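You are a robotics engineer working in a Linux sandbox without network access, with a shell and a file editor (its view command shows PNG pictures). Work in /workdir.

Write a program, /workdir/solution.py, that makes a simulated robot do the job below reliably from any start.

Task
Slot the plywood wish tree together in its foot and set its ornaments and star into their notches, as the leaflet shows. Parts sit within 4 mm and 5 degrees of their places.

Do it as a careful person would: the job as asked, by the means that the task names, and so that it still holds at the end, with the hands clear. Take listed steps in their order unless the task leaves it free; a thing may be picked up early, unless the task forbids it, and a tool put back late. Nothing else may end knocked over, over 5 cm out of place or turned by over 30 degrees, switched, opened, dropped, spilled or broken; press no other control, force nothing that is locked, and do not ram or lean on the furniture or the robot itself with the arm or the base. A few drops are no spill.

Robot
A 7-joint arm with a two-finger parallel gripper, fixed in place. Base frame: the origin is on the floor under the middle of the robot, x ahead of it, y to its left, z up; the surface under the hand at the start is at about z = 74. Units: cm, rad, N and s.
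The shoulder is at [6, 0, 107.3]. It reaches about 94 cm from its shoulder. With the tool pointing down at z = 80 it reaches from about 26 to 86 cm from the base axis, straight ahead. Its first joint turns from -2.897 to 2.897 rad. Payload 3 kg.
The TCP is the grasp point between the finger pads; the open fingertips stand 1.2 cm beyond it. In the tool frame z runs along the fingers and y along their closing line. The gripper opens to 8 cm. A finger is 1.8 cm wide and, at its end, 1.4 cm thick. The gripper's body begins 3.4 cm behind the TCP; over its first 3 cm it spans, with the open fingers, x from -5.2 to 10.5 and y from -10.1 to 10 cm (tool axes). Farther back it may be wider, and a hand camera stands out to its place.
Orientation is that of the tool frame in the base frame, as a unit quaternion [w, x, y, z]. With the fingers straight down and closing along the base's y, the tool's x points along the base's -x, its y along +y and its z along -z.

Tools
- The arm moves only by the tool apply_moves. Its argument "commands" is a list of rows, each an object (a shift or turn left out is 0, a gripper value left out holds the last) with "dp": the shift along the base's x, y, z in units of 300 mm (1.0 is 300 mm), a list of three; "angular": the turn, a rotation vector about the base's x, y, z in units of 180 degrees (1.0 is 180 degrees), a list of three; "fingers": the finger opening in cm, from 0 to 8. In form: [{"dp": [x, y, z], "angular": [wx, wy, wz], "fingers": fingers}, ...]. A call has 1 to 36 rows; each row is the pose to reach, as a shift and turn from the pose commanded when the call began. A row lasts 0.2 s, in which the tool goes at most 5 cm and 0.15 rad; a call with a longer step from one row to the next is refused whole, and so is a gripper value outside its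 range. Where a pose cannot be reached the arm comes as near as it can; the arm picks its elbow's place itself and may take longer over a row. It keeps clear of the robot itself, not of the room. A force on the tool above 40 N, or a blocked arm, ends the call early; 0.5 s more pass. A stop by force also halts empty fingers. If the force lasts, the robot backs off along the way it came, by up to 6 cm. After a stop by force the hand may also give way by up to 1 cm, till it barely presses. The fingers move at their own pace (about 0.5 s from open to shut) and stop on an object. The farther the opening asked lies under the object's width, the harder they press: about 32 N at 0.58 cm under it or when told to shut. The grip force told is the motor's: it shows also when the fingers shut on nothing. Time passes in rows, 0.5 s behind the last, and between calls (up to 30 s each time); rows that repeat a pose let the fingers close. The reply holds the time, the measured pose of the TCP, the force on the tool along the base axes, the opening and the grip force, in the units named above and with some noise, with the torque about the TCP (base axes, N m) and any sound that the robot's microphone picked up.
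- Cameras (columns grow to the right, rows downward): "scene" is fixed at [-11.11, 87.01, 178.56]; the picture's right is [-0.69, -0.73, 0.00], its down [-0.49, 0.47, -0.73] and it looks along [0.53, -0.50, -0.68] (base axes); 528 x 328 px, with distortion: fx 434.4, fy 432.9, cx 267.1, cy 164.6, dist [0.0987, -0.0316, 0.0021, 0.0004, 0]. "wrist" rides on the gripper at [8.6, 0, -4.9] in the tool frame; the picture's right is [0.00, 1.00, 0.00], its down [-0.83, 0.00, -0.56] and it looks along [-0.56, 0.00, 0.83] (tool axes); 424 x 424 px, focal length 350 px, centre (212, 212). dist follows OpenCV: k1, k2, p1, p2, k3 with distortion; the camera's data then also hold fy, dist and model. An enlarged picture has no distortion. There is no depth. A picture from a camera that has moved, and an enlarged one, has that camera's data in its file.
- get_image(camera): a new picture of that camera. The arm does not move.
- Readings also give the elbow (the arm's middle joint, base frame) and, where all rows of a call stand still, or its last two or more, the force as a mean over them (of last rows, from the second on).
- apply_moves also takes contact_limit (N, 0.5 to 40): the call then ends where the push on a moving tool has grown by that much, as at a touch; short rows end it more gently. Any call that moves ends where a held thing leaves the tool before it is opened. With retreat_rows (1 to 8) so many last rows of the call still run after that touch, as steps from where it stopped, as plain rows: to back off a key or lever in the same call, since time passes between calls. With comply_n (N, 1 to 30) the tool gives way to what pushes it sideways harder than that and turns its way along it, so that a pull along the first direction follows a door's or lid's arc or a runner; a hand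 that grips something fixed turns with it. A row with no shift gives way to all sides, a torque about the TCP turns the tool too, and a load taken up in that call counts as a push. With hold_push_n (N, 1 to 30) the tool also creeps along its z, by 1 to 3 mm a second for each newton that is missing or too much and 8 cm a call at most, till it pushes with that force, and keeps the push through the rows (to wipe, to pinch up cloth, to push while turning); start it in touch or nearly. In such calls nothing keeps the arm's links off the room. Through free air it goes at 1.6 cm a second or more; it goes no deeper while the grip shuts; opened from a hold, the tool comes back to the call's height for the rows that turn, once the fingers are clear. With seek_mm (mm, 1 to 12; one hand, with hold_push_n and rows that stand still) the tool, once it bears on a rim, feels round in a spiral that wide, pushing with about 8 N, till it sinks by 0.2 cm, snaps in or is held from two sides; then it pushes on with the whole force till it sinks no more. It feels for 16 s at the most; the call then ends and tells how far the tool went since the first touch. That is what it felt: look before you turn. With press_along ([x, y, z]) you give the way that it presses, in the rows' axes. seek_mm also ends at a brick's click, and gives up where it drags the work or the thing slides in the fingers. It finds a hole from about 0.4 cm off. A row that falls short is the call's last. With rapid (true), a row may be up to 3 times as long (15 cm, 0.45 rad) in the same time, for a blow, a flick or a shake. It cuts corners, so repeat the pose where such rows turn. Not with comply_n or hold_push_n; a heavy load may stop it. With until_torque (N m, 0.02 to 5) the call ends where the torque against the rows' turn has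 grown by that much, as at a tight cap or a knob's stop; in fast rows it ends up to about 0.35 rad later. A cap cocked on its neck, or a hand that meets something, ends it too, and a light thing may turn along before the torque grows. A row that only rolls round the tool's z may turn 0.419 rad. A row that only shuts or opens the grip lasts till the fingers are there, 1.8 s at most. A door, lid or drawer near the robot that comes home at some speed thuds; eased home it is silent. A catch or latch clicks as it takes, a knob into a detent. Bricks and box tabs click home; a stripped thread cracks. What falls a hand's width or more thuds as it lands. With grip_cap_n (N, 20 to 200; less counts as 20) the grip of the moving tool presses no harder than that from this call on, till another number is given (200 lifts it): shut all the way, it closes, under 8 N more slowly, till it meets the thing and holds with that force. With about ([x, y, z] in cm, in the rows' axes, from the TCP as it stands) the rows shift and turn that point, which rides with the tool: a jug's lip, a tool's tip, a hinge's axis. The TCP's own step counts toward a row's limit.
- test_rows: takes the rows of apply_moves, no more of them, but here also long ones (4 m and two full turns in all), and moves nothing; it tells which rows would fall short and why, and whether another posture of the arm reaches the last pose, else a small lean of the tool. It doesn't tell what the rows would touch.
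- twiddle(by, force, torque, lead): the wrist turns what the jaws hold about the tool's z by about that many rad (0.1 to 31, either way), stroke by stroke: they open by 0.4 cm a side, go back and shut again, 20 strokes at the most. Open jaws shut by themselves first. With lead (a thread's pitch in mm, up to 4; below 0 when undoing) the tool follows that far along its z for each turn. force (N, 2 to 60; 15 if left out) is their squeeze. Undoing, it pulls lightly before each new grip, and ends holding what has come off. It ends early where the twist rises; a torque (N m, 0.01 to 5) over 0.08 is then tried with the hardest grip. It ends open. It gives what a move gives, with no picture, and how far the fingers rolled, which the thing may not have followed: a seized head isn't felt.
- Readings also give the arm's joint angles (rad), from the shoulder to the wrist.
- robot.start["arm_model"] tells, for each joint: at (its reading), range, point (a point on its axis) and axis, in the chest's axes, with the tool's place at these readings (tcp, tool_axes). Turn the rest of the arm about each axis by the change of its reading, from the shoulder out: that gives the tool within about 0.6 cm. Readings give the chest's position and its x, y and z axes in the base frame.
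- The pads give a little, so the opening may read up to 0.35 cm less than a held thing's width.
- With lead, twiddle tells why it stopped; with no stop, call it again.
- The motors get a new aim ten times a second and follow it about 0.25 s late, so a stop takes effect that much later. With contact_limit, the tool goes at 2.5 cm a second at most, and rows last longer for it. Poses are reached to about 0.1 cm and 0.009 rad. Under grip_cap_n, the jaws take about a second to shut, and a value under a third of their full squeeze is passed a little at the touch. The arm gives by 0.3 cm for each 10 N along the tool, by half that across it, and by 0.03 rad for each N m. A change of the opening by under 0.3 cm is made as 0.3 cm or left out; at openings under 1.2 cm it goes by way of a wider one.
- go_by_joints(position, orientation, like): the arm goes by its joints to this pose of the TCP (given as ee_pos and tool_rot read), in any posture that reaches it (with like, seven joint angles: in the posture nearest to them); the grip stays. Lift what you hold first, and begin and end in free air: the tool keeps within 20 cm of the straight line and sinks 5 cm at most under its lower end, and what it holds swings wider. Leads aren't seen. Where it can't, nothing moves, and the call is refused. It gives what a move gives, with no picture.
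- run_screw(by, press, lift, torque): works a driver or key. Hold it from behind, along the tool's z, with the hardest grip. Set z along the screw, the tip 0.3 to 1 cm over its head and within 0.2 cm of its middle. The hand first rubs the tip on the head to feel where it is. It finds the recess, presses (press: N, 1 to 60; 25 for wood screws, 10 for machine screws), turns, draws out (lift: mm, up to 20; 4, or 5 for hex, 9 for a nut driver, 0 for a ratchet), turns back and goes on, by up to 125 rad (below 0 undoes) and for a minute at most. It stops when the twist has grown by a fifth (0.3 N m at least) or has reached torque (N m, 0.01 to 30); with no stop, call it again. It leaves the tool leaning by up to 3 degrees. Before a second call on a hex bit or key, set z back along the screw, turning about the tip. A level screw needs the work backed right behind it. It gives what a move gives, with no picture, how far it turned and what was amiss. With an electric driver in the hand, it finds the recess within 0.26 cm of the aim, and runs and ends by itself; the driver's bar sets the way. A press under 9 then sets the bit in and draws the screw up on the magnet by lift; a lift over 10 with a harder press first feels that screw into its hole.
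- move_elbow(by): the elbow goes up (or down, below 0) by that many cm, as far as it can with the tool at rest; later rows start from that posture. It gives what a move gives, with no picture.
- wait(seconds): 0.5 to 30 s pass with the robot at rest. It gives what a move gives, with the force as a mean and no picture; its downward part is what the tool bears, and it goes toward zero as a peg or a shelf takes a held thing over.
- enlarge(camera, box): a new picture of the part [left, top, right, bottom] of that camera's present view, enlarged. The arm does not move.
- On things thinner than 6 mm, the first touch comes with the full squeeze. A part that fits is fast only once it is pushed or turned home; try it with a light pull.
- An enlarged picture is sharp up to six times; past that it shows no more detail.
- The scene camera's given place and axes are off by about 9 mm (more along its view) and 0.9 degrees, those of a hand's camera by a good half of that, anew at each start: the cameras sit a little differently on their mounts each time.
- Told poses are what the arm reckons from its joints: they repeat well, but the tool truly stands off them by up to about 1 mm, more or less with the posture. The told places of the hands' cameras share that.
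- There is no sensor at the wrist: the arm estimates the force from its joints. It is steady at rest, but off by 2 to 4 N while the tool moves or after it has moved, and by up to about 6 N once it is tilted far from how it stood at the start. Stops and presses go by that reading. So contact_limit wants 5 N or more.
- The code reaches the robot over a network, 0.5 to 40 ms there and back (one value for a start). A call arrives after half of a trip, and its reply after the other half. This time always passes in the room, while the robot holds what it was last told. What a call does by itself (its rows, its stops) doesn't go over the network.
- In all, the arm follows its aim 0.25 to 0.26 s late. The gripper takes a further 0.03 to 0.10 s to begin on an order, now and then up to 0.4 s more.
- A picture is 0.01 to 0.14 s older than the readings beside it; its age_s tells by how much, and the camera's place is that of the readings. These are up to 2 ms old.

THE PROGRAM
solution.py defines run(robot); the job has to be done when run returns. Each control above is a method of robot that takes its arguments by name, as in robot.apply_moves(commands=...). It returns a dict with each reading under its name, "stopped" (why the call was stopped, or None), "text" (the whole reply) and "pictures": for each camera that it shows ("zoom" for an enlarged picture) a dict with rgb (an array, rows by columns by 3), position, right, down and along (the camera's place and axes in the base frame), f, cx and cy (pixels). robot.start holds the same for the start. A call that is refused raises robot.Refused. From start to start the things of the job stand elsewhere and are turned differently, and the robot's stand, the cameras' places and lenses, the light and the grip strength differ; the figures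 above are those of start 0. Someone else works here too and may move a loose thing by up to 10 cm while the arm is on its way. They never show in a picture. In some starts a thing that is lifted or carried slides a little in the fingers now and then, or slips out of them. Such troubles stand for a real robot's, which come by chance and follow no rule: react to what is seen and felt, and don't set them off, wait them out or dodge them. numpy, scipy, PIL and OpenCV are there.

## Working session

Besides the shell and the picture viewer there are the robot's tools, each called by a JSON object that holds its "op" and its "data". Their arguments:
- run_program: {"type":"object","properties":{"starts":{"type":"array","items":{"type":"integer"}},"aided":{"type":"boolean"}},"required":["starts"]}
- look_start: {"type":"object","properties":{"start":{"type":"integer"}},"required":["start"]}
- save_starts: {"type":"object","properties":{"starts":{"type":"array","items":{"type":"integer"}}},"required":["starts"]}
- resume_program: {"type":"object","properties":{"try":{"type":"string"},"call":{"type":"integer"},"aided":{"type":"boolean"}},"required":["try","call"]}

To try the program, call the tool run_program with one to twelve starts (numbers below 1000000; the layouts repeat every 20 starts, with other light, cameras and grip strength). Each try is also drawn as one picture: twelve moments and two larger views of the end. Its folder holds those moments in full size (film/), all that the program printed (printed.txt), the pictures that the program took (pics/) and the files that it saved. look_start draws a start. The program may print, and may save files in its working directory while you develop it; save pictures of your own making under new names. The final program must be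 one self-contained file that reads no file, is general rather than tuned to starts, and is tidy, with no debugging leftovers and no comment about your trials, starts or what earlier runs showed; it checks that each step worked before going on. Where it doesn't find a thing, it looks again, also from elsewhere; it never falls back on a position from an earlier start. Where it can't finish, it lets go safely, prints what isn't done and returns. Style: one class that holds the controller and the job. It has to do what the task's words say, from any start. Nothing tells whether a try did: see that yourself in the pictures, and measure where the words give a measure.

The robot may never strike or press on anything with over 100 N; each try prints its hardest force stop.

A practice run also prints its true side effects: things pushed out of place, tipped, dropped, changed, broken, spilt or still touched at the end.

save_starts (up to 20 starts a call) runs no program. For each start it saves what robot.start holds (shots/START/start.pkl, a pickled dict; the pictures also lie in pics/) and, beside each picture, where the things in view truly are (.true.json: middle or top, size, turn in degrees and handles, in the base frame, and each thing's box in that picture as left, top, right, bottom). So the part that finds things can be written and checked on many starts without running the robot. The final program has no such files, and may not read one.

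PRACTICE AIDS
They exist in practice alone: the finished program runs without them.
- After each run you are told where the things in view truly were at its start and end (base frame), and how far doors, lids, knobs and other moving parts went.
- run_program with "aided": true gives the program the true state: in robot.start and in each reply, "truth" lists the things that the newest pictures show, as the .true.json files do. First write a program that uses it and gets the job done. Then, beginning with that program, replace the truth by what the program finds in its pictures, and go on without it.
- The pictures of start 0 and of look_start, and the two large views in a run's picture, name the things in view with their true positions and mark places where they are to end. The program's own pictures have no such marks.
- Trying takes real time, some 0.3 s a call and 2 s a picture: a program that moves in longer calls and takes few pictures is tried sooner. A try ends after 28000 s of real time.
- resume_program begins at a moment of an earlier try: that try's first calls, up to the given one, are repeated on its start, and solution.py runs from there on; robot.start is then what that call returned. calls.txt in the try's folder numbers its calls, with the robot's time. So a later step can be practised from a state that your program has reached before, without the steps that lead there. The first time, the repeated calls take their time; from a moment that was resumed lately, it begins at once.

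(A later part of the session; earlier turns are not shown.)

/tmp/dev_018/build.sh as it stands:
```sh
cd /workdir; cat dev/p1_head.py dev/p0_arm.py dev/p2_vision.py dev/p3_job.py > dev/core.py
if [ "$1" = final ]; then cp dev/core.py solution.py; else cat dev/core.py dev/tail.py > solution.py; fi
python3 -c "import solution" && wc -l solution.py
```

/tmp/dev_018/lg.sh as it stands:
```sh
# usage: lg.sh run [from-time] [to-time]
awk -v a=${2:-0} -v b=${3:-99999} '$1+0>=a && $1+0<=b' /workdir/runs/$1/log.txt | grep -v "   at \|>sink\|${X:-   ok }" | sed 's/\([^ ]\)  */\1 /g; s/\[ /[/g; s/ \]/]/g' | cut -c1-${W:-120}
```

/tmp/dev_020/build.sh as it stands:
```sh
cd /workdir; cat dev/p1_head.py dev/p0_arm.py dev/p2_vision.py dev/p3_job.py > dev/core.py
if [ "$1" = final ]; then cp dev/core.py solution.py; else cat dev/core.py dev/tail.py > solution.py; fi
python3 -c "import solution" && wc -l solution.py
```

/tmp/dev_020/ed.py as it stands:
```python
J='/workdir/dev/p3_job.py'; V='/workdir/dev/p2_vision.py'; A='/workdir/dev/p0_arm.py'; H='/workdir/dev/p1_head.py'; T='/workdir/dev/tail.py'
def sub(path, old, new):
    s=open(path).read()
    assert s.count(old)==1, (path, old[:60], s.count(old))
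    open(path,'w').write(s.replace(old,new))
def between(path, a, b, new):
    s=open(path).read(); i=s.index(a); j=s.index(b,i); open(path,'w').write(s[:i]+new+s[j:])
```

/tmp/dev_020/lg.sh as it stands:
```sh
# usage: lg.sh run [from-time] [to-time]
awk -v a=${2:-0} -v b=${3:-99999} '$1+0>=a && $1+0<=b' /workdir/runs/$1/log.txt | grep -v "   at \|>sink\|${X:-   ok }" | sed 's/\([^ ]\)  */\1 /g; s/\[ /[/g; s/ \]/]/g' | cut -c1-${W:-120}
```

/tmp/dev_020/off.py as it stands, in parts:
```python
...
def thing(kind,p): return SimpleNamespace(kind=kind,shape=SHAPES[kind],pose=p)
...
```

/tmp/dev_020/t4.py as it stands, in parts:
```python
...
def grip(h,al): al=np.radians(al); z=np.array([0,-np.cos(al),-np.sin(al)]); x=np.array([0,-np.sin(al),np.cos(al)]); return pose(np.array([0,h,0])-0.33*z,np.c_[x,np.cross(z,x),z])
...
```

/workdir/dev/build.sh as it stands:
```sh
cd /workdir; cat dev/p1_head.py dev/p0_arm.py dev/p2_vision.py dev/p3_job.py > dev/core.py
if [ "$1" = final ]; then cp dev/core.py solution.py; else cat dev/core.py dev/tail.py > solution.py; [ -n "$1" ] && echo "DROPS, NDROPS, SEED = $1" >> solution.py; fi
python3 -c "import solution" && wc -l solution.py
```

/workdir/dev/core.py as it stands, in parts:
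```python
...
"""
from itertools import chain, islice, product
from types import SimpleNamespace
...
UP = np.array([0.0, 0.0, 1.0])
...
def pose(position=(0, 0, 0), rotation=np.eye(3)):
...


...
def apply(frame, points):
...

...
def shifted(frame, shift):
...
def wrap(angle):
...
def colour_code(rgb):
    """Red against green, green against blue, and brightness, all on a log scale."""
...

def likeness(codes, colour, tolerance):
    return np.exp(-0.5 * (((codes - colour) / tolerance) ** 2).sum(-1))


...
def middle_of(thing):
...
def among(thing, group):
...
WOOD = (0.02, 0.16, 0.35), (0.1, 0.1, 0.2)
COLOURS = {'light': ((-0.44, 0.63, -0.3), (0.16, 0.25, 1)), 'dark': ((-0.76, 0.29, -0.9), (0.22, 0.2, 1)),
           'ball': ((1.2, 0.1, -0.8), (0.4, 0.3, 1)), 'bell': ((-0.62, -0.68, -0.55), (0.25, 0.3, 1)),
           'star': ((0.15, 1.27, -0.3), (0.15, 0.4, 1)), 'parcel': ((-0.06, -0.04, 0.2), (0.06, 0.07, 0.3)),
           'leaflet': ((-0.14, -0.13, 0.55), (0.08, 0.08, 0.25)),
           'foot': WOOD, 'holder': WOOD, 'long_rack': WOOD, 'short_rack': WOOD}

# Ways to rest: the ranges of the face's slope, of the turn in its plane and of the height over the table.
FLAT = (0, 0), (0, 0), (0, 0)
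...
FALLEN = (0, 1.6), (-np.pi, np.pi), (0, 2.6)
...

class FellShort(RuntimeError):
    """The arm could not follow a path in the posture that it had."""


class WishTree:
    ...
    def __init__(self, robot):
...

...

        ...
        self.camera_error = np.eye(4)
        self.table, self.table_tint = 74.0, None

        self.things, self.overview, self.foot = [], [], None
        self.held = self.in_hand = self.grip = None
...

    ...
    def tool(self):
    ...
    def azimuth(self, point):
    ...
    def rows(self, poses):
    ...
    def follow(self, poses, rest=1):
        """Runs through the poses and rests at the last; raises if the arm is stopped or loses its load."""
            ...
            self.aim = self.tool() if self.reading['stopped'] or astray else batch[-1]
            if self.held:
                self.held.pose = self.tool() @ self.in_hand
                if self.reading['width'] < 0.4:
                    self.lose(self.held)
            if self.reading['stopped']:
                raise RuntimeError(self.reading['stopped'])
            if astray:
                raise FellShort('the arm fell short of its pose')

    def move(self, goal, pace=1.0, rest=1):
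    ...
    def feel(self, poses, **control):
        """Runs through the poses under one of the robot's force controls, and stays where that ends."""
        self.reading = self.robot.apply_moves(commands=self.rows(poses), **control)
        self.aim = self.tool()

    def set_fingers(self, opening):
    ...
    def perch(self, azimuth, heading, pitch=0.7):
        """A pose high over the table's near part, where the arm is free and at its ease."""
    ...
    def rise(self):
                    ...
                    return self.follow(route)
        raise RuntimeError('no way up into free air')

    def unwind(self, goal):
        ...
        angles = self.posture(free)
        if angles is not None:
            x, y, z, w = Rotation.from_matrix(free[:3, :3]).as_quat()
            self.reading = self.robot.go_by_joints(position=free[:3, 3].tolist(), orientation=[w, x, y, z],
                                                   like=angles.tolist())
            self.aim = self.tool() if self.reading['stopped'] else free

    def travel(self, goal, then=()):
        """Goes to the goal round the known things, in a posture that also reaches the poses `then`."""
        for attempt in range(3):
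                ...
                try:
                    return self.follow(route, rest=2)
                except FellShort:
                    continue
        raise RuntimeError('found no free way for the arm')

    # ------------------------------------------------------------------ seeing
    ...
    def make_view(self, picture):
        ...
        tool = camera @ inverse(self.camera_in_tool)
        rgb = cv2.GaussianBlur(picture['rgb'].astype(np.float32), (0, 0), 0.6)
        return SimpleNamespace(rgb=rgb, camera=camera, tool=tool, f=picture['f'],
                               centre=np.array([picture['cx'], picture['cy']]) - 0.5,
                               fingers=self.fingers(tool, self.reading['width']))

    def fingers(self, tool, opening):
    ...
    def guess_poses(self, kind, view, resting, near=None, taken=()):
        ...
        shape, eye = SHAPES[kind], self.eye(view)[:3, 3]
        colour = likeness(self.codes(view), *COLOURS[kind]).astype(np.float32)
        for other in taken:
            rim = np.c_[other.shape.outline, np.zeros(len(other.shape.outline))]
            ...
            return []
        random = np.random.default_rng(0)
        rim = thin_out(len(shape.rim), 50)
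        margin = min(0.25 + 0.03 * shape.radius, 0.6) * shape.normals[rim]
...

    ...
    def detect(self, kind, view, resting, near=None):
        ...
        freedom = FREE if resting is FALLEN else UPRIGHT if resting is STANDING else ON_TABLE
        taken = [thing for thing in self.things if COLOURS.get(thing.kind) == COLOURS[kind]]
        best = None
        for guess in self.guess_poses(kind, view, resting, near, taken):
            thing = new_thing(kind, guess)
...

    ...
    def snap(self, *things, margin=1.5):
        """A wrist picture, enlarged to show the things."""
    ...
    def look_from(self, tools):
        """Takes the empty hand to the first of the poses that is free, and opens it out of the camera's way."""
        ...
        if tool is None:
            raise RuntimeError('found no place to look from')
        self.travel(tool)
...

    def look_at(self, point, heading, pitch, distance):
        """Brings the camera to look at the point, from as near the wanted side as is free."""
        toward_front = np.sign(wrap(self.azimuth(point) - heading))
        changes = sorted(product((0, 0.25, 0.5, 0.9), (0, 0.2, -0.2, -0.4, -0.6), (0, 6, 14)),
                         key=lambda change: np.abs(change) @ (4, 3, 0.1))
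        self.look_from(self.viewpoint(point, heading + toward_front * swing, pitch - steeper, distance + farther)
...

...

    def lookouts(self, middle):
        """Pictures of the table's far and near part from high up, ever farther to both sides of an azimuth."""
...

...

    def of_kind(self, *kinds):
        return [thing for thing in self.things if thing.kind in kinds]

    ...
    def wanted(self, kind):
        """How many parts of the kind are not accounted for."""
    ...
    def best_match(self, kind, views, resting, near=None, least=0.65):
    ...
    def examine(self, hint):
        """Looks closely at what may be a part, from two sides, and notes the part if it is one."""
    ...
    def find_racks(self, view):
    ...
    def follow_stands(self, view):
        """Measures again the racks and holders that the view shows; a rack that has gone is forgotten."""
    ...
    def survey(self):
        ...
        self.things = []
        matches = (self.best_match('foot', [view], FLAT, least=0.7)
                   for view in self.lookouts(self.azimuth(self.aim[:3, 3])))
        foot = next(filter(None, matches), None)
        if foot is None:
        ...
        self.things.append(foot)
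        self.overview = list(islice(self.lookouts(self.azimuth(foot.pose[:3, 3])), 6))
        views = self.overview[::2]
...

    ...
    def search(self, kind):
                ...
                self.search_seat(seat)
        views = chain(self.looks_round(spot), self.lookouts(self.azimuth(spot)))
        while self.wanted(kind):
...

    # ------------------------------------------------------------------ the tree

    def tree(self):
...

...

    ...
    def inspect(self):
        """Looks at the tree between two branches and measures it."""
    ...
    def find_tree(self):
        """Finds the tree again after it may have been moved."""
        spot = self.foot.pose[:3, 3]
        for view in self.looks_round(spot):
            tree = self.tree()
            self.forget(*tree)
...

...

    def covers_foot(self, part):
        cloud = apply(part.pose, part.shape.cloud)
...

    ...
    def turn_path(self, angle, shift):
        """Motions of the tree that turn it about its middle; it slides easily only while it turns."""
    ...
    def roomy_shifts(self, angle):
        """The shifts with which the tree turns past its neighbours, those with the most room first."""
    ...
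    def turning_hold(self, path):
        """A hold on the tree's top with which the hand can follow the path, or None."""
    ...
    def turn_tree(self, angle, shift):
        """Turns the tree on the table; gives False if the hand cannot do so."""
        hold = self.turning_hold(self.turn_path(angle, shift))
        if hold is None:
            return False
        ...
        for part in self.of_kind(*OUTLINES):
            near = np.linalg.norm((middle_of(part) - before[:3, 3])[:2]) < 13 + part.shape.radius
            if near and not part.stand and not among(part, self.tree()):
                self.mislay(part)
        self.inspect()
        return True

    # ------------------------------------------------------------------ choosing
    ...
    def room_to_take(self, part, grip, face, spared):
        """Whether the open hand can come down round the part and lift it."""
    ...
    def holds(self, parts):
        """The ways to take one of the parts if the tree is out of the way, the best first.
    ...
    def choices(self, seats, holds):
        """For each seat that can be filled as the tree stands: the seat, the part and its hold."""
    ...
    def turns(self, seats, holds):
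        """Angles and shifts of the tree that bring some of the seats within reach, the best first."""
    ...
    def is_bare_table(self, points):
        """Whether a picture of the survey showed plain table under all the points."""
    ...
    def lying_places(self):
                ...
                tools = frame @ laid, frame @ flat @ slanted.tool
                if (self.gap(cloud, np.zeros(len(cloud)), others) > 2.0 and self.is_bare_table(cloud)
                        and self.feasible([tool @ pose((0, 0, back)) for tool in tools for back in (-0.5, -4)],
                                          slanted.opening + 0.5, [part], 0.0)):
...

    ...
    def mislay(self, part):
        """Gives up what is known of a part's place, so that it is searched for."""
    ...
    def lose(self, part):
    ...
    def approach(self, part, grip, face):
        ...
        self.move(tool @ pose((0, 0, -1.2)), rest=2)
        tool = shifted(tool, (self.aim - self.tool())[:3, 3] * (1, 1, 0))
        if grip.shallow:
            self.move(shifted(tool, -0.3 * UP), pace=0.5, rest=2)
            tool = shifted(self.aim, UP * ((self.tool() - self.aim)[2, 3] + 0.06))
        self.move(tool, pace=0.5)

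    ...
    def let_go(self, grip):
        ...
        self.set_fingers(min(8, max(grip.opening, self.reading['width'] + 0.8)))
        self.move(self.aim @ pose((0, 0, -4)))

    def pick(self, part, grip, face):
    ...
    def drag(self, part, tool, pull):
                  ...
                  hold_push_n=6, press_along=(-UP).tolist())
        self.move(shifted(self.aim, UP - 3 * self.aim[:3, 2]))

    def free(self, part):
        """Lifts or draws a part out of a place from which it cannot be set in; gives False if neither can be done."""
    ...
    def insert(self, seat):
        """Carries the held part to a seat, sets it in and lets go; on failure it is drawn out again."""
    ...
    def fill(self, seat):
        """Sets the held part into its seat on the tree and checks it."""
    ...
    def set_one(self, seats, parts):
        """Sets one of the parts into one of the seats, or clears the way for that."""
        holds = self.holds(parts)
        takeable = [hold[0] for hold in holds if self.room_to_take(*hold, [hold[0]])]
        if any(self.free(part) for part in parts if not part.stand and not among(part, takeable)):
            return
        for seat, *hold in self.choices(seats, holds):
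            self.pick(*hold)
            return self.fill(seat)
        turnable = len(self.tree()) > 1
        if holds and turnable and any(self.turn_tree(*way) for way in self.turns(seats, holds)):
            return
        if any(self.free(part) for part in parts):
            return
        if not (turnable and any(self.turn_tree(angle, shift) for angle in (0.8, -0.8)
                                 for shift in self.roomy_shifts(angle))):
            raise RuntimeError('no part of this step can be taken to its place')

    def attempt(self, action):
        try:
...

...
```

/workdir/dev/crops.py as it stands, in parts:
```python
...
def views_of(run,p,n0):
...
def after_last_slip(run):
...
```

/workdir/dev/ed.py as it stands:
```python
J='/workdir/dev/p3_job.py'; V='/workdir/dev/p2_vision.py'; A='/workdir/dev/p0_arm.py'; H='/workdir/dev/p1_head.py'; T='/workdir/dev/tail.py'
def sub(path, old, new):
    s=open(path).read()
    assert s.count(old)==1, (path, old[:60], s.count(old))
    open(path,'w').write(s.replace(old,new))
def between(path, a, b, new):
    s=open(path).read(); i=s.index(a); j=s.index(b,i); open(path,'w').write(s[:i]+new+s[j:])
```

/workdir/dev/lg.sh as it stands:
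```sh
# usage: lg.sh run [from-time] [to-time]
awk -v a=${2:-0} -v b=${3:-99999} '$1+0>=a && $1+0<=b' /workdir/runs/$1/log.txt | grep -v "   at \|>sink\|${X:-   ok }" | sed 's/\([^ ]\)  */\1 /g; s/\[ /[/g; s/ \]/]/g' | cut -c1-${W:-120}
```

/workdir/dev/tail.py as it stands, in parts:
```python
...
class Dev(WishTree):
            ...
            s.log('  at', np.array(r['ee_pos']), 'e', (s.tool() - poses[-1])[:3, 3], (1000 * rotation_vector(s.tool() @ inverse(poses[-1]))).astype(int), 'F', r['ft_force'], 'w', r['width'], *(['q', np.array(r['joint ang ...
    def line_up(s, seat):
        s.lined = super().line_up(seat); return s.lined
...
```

View /workdir/dev/m.png

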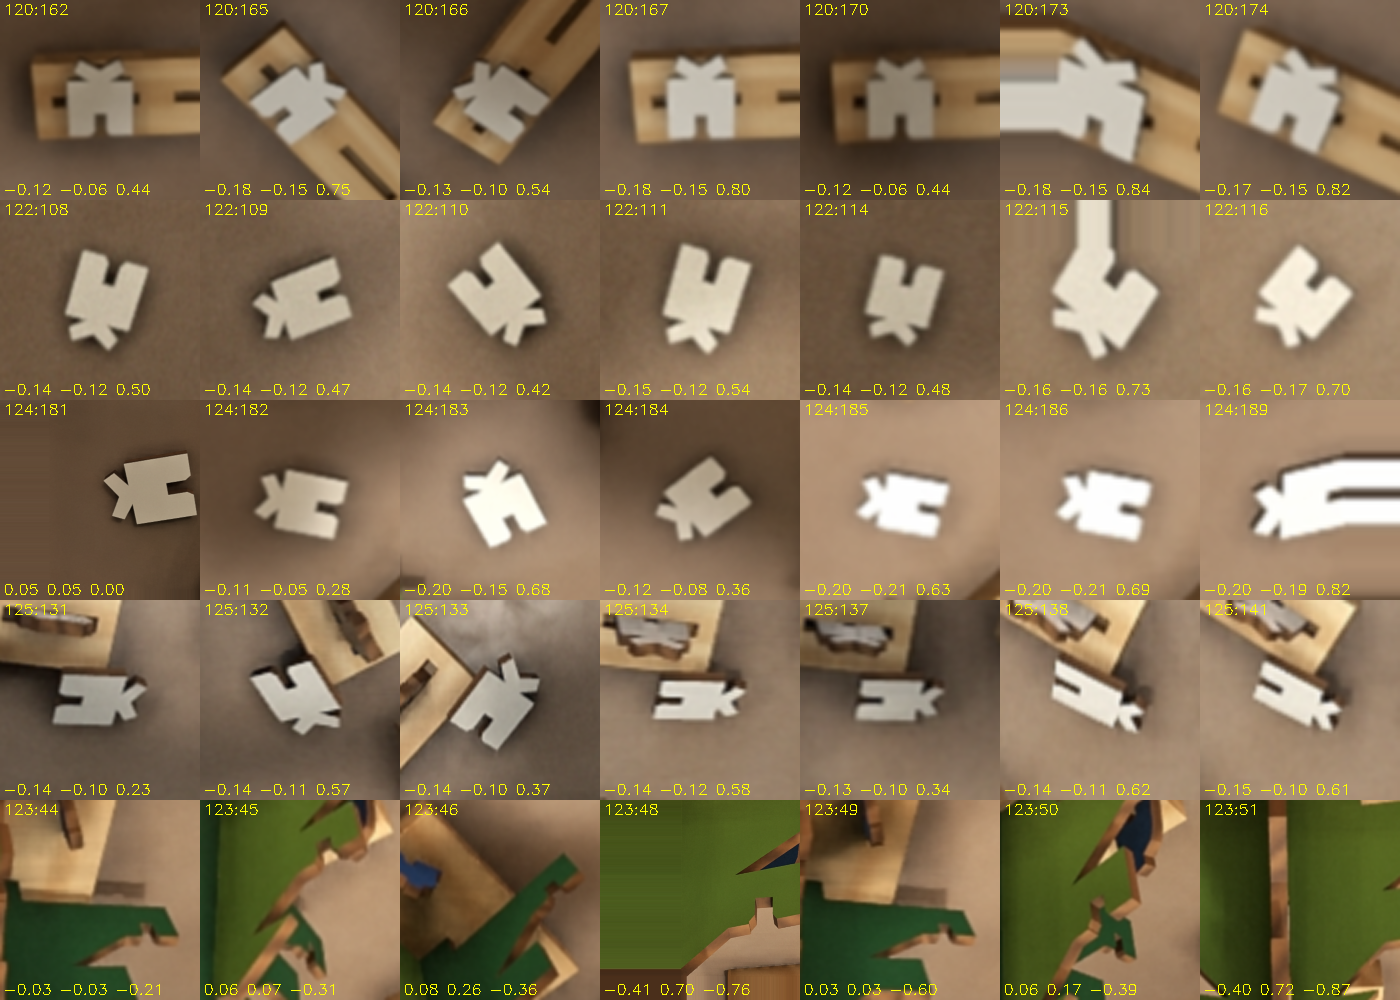

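```bash
cd /workdir; for r in 120 124; do grep -B2 -A4 ">drag" runs/022_start$r/log.txt | sed 's/  */ /g; s/ e \[.*\] F/ F/; s/ q .*//' | cut -c1-100; done | grep -v "^--" | head -44; grep -n "hold_push\|press" runs/022_start120/calls.txt | head -5 | cut -c1-300; W=100 sh dev/lg.sh 022_start124 940 1050 | grep -v "foot\|rack\|holder\|TEST"
```

```text
 255 ok foot+ v51 0.96 [67.78 20.73 75.14] d0.05 r0.1
 255 ok dark v52 0.96 [67.84 20.74 74.81] d0.08 r0.1
 255 >drag bell 
 266 at [46.62 16.59 80.11] F [0.5, -0.8, -1.7] w 0.0
 269 at [47.28 15.35 76.36] F [0.3, 1.1, 0.0] w 0.0
 278 at [41.75 16.22 79.58] F [0.9, 0.1, -3.3] w 0.0
 278 >search 
 465 ok foot+ v81 0.81 [66.2 20.77 75.08] d0.09 r0.2
 465 ok foot+ v81 0.81 [66.2 20.77 75.08] d0.08 r0.2
 465 >drag ball 
 471 at [54.44 31.79 79.99] F [0.6, -0.9, -1.3] w 0.0
 474 at [55.66 31.08 76.25] F [-1.0, 2.4, 0.2] w 0.0
 479 at [55.17 32. 79.88] F [-0.8, 1.2, -3.3] w 0.0
 479 >search 
 502 ok foot+ v86 0.81 [66.23 20.8 75.09] d0.11 r0.2
 502 ok foot+ v86 0.81 [66.23 20.81 75.09] d0.06 r0.1
 502 >drag ball 
 507 at [54.84 32.12 79.98] F [0.6, -0.6, -1.8] w 0.0
 510 at [56.13 31.41 76.28] F [-0.4, 0.6, -1.0] w 0.0
 518 at [58.73 35.49 79.6 ] F [0.8, -0.7, -3.3] w 0.0
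 518 >search 
 540 ok foot+ v91 0.82 [66.21 20.82 75.08] d0.10 r0.2
 540 ok foot+ v91 0.83 [66.21 20.82 75.08] d0.07 r0.2
 540 >drag ball 
 546 at [57.82 33.97 80.02] F [-0.3, -1.0, -0.5] w 0.0
 549 at [57.19 32.79 76.29] F [0.1, 1.2, 1.2] w 0.0
 557 at [62.64 33.63 79.86] F [0.8, 0.7, -1.1] w 0.0
 557 >search 
 578 ok bell v107 0.87 [46.14 57.64 74.54] d0.16 r1.7
 578 ok bell v107 0.87 [46.14 57.64 74.53] d0.13 r1.0
 578 >drag bell 
 585 at [46.95 54.72 80.36] F [1.0, -0.6, 1.4] w 0.0
 588 at [46.94 56.02 76.61] F [0.9, 0.3, 2.0] w 0.0
 595 at [46.98 51.33 79.88] F [-0.5, 0.5, -0.9] w 0.0
 595 >search 
1015 at [37.17 54.07 88.49] F [0.4, 1.2, 1.5] w 8.0
1015 fit parcel v180 0.99 [36.61 55.72 74.64] d0.39 r1.4
1015 >drag parcel 
1021 at [38.3 53.57 80.39] F [-1.0, -0.5, 0.5] w 0.0
1024 at [38.33 53.55 76.39] F [0.6, -0.2, 2.1] w 0.0
1033 at [41.86 50. 79.72] F [-0.6, 0.6, -0.8] w 0.0
1033 >search 
 943 >search 
 966 detect parcel v173 0.97 [41.71 53.26 74.98]
 966 >examine parcel
 976 fit parcel v174 1.00 [42. 53.22 74.59] d0.46 r1.0
 976 fit parcel v174 0.00 [41.2 46.65 76.14] d0.00 r0.0
 976 >pick parcel w3.4/50 
 984 fit parcel v176 0.00 [41.6 55.13 74.45] d2.75 r28.0
 984 !! pick the parcel is not where it was
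 984 >search 
1004 detect parcel v179 0.98 [36.41 55.8 75.]
1004 >examine parcel
1015 fit parcel v180 0.99 [36.61 55.72 74.64] d0.39 r1.4
1015 >drag parcel 
1033 >search 
```

```bash
cd /workdir; cat > /tmp/e.py <<'E'
from ed import *
sub(H,"from itertools import","from contextlib import suppress\nfrom itertools import")
sub(A,'''class FellShort(RuntimeError):
    """The arm could not follow a path in the posture that it had."""
''','''class NoWay(RuntimeError):
    """The arm cannot get to a pose, or not in the posture that it has."""
''')
sub(A,"raise FellShort(","raise NoWay(")
sub(A,"raise RuntimeError('no way up","raise NoWay('no way up")
sub(A,"raise RuntimeError('found no free way","raise NoWay('found no free way")
sub(J,"raise RuntimeError('found no place to look","raise NoWay('found no place to look")
sub(A,'''                try:
                    return self.follow(route, rest=2)
                except FellShort:
                    continue
''','''                with suppress(NoWay):
                    return self.follow(route, rest=2)
''')
between(A,"        if angles is not None:\n            x, y, z, w","    def travel",'''        if angles is not None:
            x, y, z, w = Rotation.from_matrix(free[:3, :3]).as_quat()
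            with suppress(self.robot.Refused):
                self.reading = self.robot.go_by_joints(position=free[:3, 3].tolist(), orientation=[w, x, y, z],
                                                       like=angles.tolist())
                self.aim = self.tool() if self.reading['stopped'] else free

''')
sub(A,'''            if self.held:
                self.held.pose = self.tool() @ self.in_hand
                if self.reading['width'] < 0.4:
                    self.lose(self.held)
            if self.reading['stopped']:
                raise RuntimeError(self.reading['stopped'])
''','''            stopped = self.reading['stopped']
            if self.held:
                if stopped:  # Let the fingers settle before they are read.
                    self.reading = self.robot.apply_moves(commands=self.rows([self.aim] * 3))
                self.held.pose = self.tool() @ self.in_hand
                if self.reading['width'] < 0.4:
                    self.lose(self.held)
            if stopped:
                raise RuntimeError(stopped)
''')
sub(A,'''        """Runs through the poses under one of the robot's force controls, and stays where that ends."""
        self.reading = self.robot.apply_moves(commands=self.rows(poses), **control)
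        self.aim = self.tool()
''','''        """Runs through the poses under one of the robot's force controls, and eases off where that ends."""
        self.reading = self.robot.apply_moves(commands=self.rows(poses), **control)
        self.reading = self.robot.apply_moves(commands=self.rows([shifted(self.aim, 0.6 * UP)] * 3))
        self.aim = self.tool()
''')
sub(J,'''        toward_front = np.sign(wrap(self.azimuth(point) - heading))
        changes = sorted(product((0, 0.25, 0.5, 0.9), (0, 0.2, -0.2, -0.4, -0.6), (0, 6, 14)),
''','''        toward_front = np.copysign(1, wrap(self.azimuth(point) - heading))
        changes = sorted(product((0, 0.25, 0.5, 0.9, -0.5), (0, 0.2, -0.2, 0.4, -0.4, -0.6), (0, 6, 14)),
''')
between(J,'    def lookouts(self','    def of_kind','''    def lookouts(self, middle, spread):
        """Pictures of the table's far and near part from high up, ever farther to both sides of an azimuth."""
        for swing, pitch in product(sorted(np.arange(spread, -spread - 0.1, -0.5), key=abs), (0.7, 0.3)):
            if abs(middle + swing) < 2.1:
                with suppress(NoWay):
                    self.look_from([self.perch(middle + swing, middle + swing, pitch)])
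                    yield self.snap()

    def looks_round(self, spot):
        """Pictures of a spot from ever more sides; no two rounds take quite the same."""
        for swing, pitch in ((0, 0.45), (0.9, 0.45), (-0.9, 0.45), (1.8, 0.6), (0.4, 0.9), (-0.4, 0.9), (-1.8, 0.6)):
            with suppress(NoWay):
                heading = self.azimuth(spot) + swing + self.random.uniform(-0.2, 0.2)
                self.look_at(np.append(spot[:2], self.table), heading, pitch, 40)
                yield self.snap()

''')
sub(J,'''        matches = (self.best_match('foot', [view], FLAT, least=0.7)
                   for view in self.lookouts(self.azimuth(self.aim[:3, 3])))
''','''        self.move(shifted(self.aim, UP * max(0, self.table + 44 - self.aim[2, 3])), pace=4)
        matches = (self.best_match('foot', [view], FLAT, least=0.7)
                   for view in self.lookouts(self.azimuth(self.aim[:3, 3]), 2.0))
''')
sub(J,"list(islice(self.lookouts(self.azimuth(foot.pose[:3, 3])), 6))","list(self.lookouts(self.azimuth(foot.pose[:3, 3]), 0.5))")
sub(V,'''        rgb = cv2.GaussianBlur(picture['rgb'].astype(np.float32), (0, 0), 0.6)
''','''        rgb = cv2.GaussianBlur(picture['rgb'].astype(np.float32), (0, 0), 0.6)
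        if self.table_tint is None:
            codes = colour_code(rgb).reshape(-1, 3)
            self.table_tint = np.median(codes[(codes > (0.06, 0.06, 4.2)).all(1), :2], axis=0)
''')
sub(A,"        self.table, self.table_tint = 74.0, None\n","        self.table, self.table_tint = 74.0, None\n        self.random = np.random.default_rng(0)\n")
sub(V,"        random = np.random.default_rng(0)\n","        random = self.random\n")
between(J,'        views = chain(self.looks_round(spot)','    # ------------------------------------------------------------------ the tree','''        near_views = self.looks_round(spot)
        middle = self.foot.pose[:3, 3]
        views = chain(islice(near_views, 3), self.lookouts(self.azimuth(middle), 1.0), near_views,
                      self.looks_round(middle))
        while self.wanted(kind):
            view = next(views, None)
            if view is None:
                self.turn_anyhow(1.6)
                raise RuntimeError(f'a {kind} is not to be found')
            self.follow_stands(view)
            self.find_racks(view)
            hint = self.wanted(kind) and self.best_match(kind, [view], FALLEN, least=0.35)
            if hint:
                with suppress(NoWay):
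                    self.examine(hint)

''')
sub(J,"        for view in self.looks_round(spot):\n            tree = self.tree()","        for view in islice(self.looks_round(spot), 4):\n            tree = self.tree()")
sub(J,'''        hold = self.turning_hold(self.turn_path(angle, shift))
        if hold is None:''','''        hold = len(self.tree()) > 1 and self.turning_hold(self.turn_path(angle, shift))
        if not hold:''')
sub(J,'''            near = np.linalg.norm((middle_of(part) - before[:3, 3])[:2]) < 13 + part.shape.radius
            if near and not part.stand and not among(part, self.tree()):
                self.mislay(part)
        self.inspect()
        return True
''','''            if not part.stand and not among(part, self.tree()) and self.near_tree(apply(part.pose, part.shape.cloud)):
                self.mislay(part)
        self.inspect()
        return True

    def turn_anyhow(self, angle):
        """Turns the tree either way, to bring out what it hides."""
        if self.tree_in_doubt and len(self.tree()) > 1:
            self.find_tree()
        return any(self.turn_tree(way, shift) for way in (angle, -angle) for shift in self.roomy_shifts(way))
''')
sub(J,'''    def covers_foot(self''','''    def near_tree(self, points):
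        """Whether any of the points lies where the tree sweeps as it turns."""
        return np.linalg.norm((points - self.foot.pose[:3, 3])[:, :2], axis=1).min() < 11

    def covers_foot(self''')
sub(J,'''> 2.0 and self.is_bare_table(cloud)
                        and self.feasible''','''> 2.0
                        and not self.near_tree(cloud + 0.15 * (self.foot.pose[:3, 3] - spot)) and self.is_bare_table(cloud)
                        and self.feasible''')
between(J,'        holds = self.holds(parts)\n        takeable','    def attempt(self','''        holds = self.holds(parts)
        takeable = [hold[0] for hold in holds if self.room_to_take(*hold, [hold[0]])]
        astray = [part for part in parts if not part.stand
                  and (not among(part, takeable) or self.near_tree(apply(part.pose, part.shape.cloud)))]
        for group in astray, parts:
            for seat, *hold in self.choices(seats, [hold for hold in holds if among(hold[0], group)]):
                self.pick(*hold)
                return self.fill(seat)
            if group is astray and any(self.free(part) for part in astray):
                return
        if not (holds and any(self.turn_tree(*way) for way in self.turns(seats, holds))
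                or any(self.free(part) for part in parts) or self.turn_anyhow(0.8)):
            raise RuntimeError('no part of this step can be taken to its place')

''')
sub(J,'''        tool = shifted(tool, (self.aim - self.tool())[:3, 3] * (1, 1, 0))
        if grip.shallow:
            self.move(shifted(tool, -0.3 * UP), pace=0.5, rest=2)
''','''        tool = shifted(tool, (self.aim - self.tool())[:3, 3] * (1, 1, 0))
        if grip.shallow:
            self.move(shifted(tool, 0.3 * UP), pace=0.5)
            self.move(shifted(tool, -0.3 * UP), pace=0.15, rest=2)
''')
sub(J,"self.move(shifted(self.aim, UP - 3 * self.aim[:3, 2]))","self.move(self.aim @ pose((0, 0, -4)))")
# parcel shades
sub(H,'''def likeness(codes, colour, tolerance):
    return np.exp(-0.5 * (((codes - colour) / tolerance) ** 2).sum(-1))
''','''def likeness(codes, colour, tolerance):
    return np.exp(-0.5 * (((codes - colour) / tolerance) ** 2).sum(-1))
''')
sub(H,"'parcel': ((-0.06, -0.04, 0.2), (0.06, 0.07, 0.3)),","'parcel': ((-0.1, -0.08, 0.4), (0.06, 0.07, 0.3)),")
sub(H,"'short_rack': WOOD}\n","'short_rack': WOOD}\nSHADES = {'parcel': (0.6, 1.2, 1.9)}  # The white parcel is all but the table's colour when in the shade.\n")
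sub(V,"        colour = likeness(self.codes(view), *COLOURS[kind]).astype(np.float32)\n","""        codes, (hue, tolerance) = self.codes(view), COLOURS[kind]
        colour = np.max([likeness(codes, np.multiply(hue, shade), tolerance) for shade in SHADES.get(kind, [1])],
                        axis=0).astype(np.float32)
""")
sub(V,"        taken = [thing for thing in self.things if COLOURS.get(thing.kind) == COLOURS[kind]]\n","""        taken = [thing for thing in self.things
                 if COLOURS[thing.kind] == COLOURS[kind] or (kind, thing.kind) == ('parcel', 'leaflet')]
""")
sub(T,"    def line_up(s, seat):","""    def feel(s, poses, **k):
        am = s.robot.apply_moves; first = []
        r = am(commands=s.rows(poses), **k); s.log('FEEL', np.array(r['ee_pos']), r['ft_force'], r['text'][:200].replace('\\n', ' '))
        s.reading = am(commands=s.rows([shifted(s.aim, 0.6 * UP)] * 3)); s.aim = s.tool()
    def line_up(s, seat):""")
E
PYTHONPATH=dev python3 /tmp/e.py; sh dev/build.sh "['bell','ball','parcel','star'], 3, 1"; cat > /tmp/t.py <<'E'
import sys; sys.path.insert(0,'/workdir/dev')
from crops import *
for a in '022_start120,47.4,29.6,75.9 022_start122,40.6,23.6,74.3 022_start124,40.3,52.4,74.3 022_start125,54.9,15.2,75.2'.split():
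    run,*p=a.split(','); p=np.array([float(x) for x in p]); out=[]
    for D,w,n,v,px in islice(views_of(run,p,after_last_slip(run)),7):
        w.things=[t for t in w.things if not(t.kind=='parcel' and t.pose[2,1]<.98)]
        h=w.best_match('parcel',[v],FALLEN,least=0.35)
        out.append('%d:%s'%(n,h and '%.2f/%.1f'%(h.quality,np.linalg.norm(middle_of(h)-p))))
    print(run,*out)
E
python3 /tmp/t.py
```

```text
1768 solution.py
022_start120 162:0.99/0.3 165:0.96/0.8 166:0.97/0.9 167:0.95/1.1 170:0.96/1.1 173:0.95/1.0 174:0.96/1.4
022_start122 108:0.98/0.7 109:0.99/0.6 110:0.98/0.8 111:0.97/0.8 114:0.97/1.1 115:0.96/1.0 116:None
022_start124 181:1.00/2.9 182:0.99/0.6 183:0.98/0.6 184:0.97/0.6 185:None 186:None 189:None
022_start125 131:None 132:0.98/0.5 133:0.99/0.4 134:0.97/0.5 137:0.39/1.6 138:0.57/4.1 141:0.97/0.7
```

```bash
cd /workdir; ls; ls dev; cat dev/build.sh; wc -l dev/p*.py dev/tail.py solution.py
```

```text
dev
pics
runs
shots
solution.py
start0
base.py
bias.py
build.sh
collect.py
core.py
crops.py
ed.py
explore1.py
hand.py
layouts.pkl
lg.sh
m.png
m2.png
mont.py
off.py
p0_arm.py
p1_head.py
p2_vision.py
p3_job.py
pts.pkl
r_o3.png
r_o4.png
r_o5.png
r_o7.png
r_p1.png
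r_p2.png
reach.py
rect.py
rf.py
rf2.py
seatoff.py
sheet0.png
sheet1.png
sim.py
sinks.py
slips.py
state.py
stats.py
story.py
t1.py
t2.py
t3.py
t4.py
t5.py
tail.py
vw.py
wsheet.png
z.py
cd /workdir; cat dev/p1_head.py dev/p0_arm.py dev/p2_vision.py dev/p3_job.py > dev/core.py
if [ "$1" = final ]; then cp dev/core.py solution.py; else cat dev/core.py dev/tail.py > solution.py; [ -n "$1" ] && echo "DROPS, NDROPS, SEED = $1" >> solution.py; fi
python3 -c "import solution" && wc -l solution.py
   241 dev/p0_arm.py
   311 dev/p1_head.py
   253 dev/p2_vision.py
   883 dev/p3_job.py
    79 dev/tail.py
  1768 solution.py
  3535 total
```

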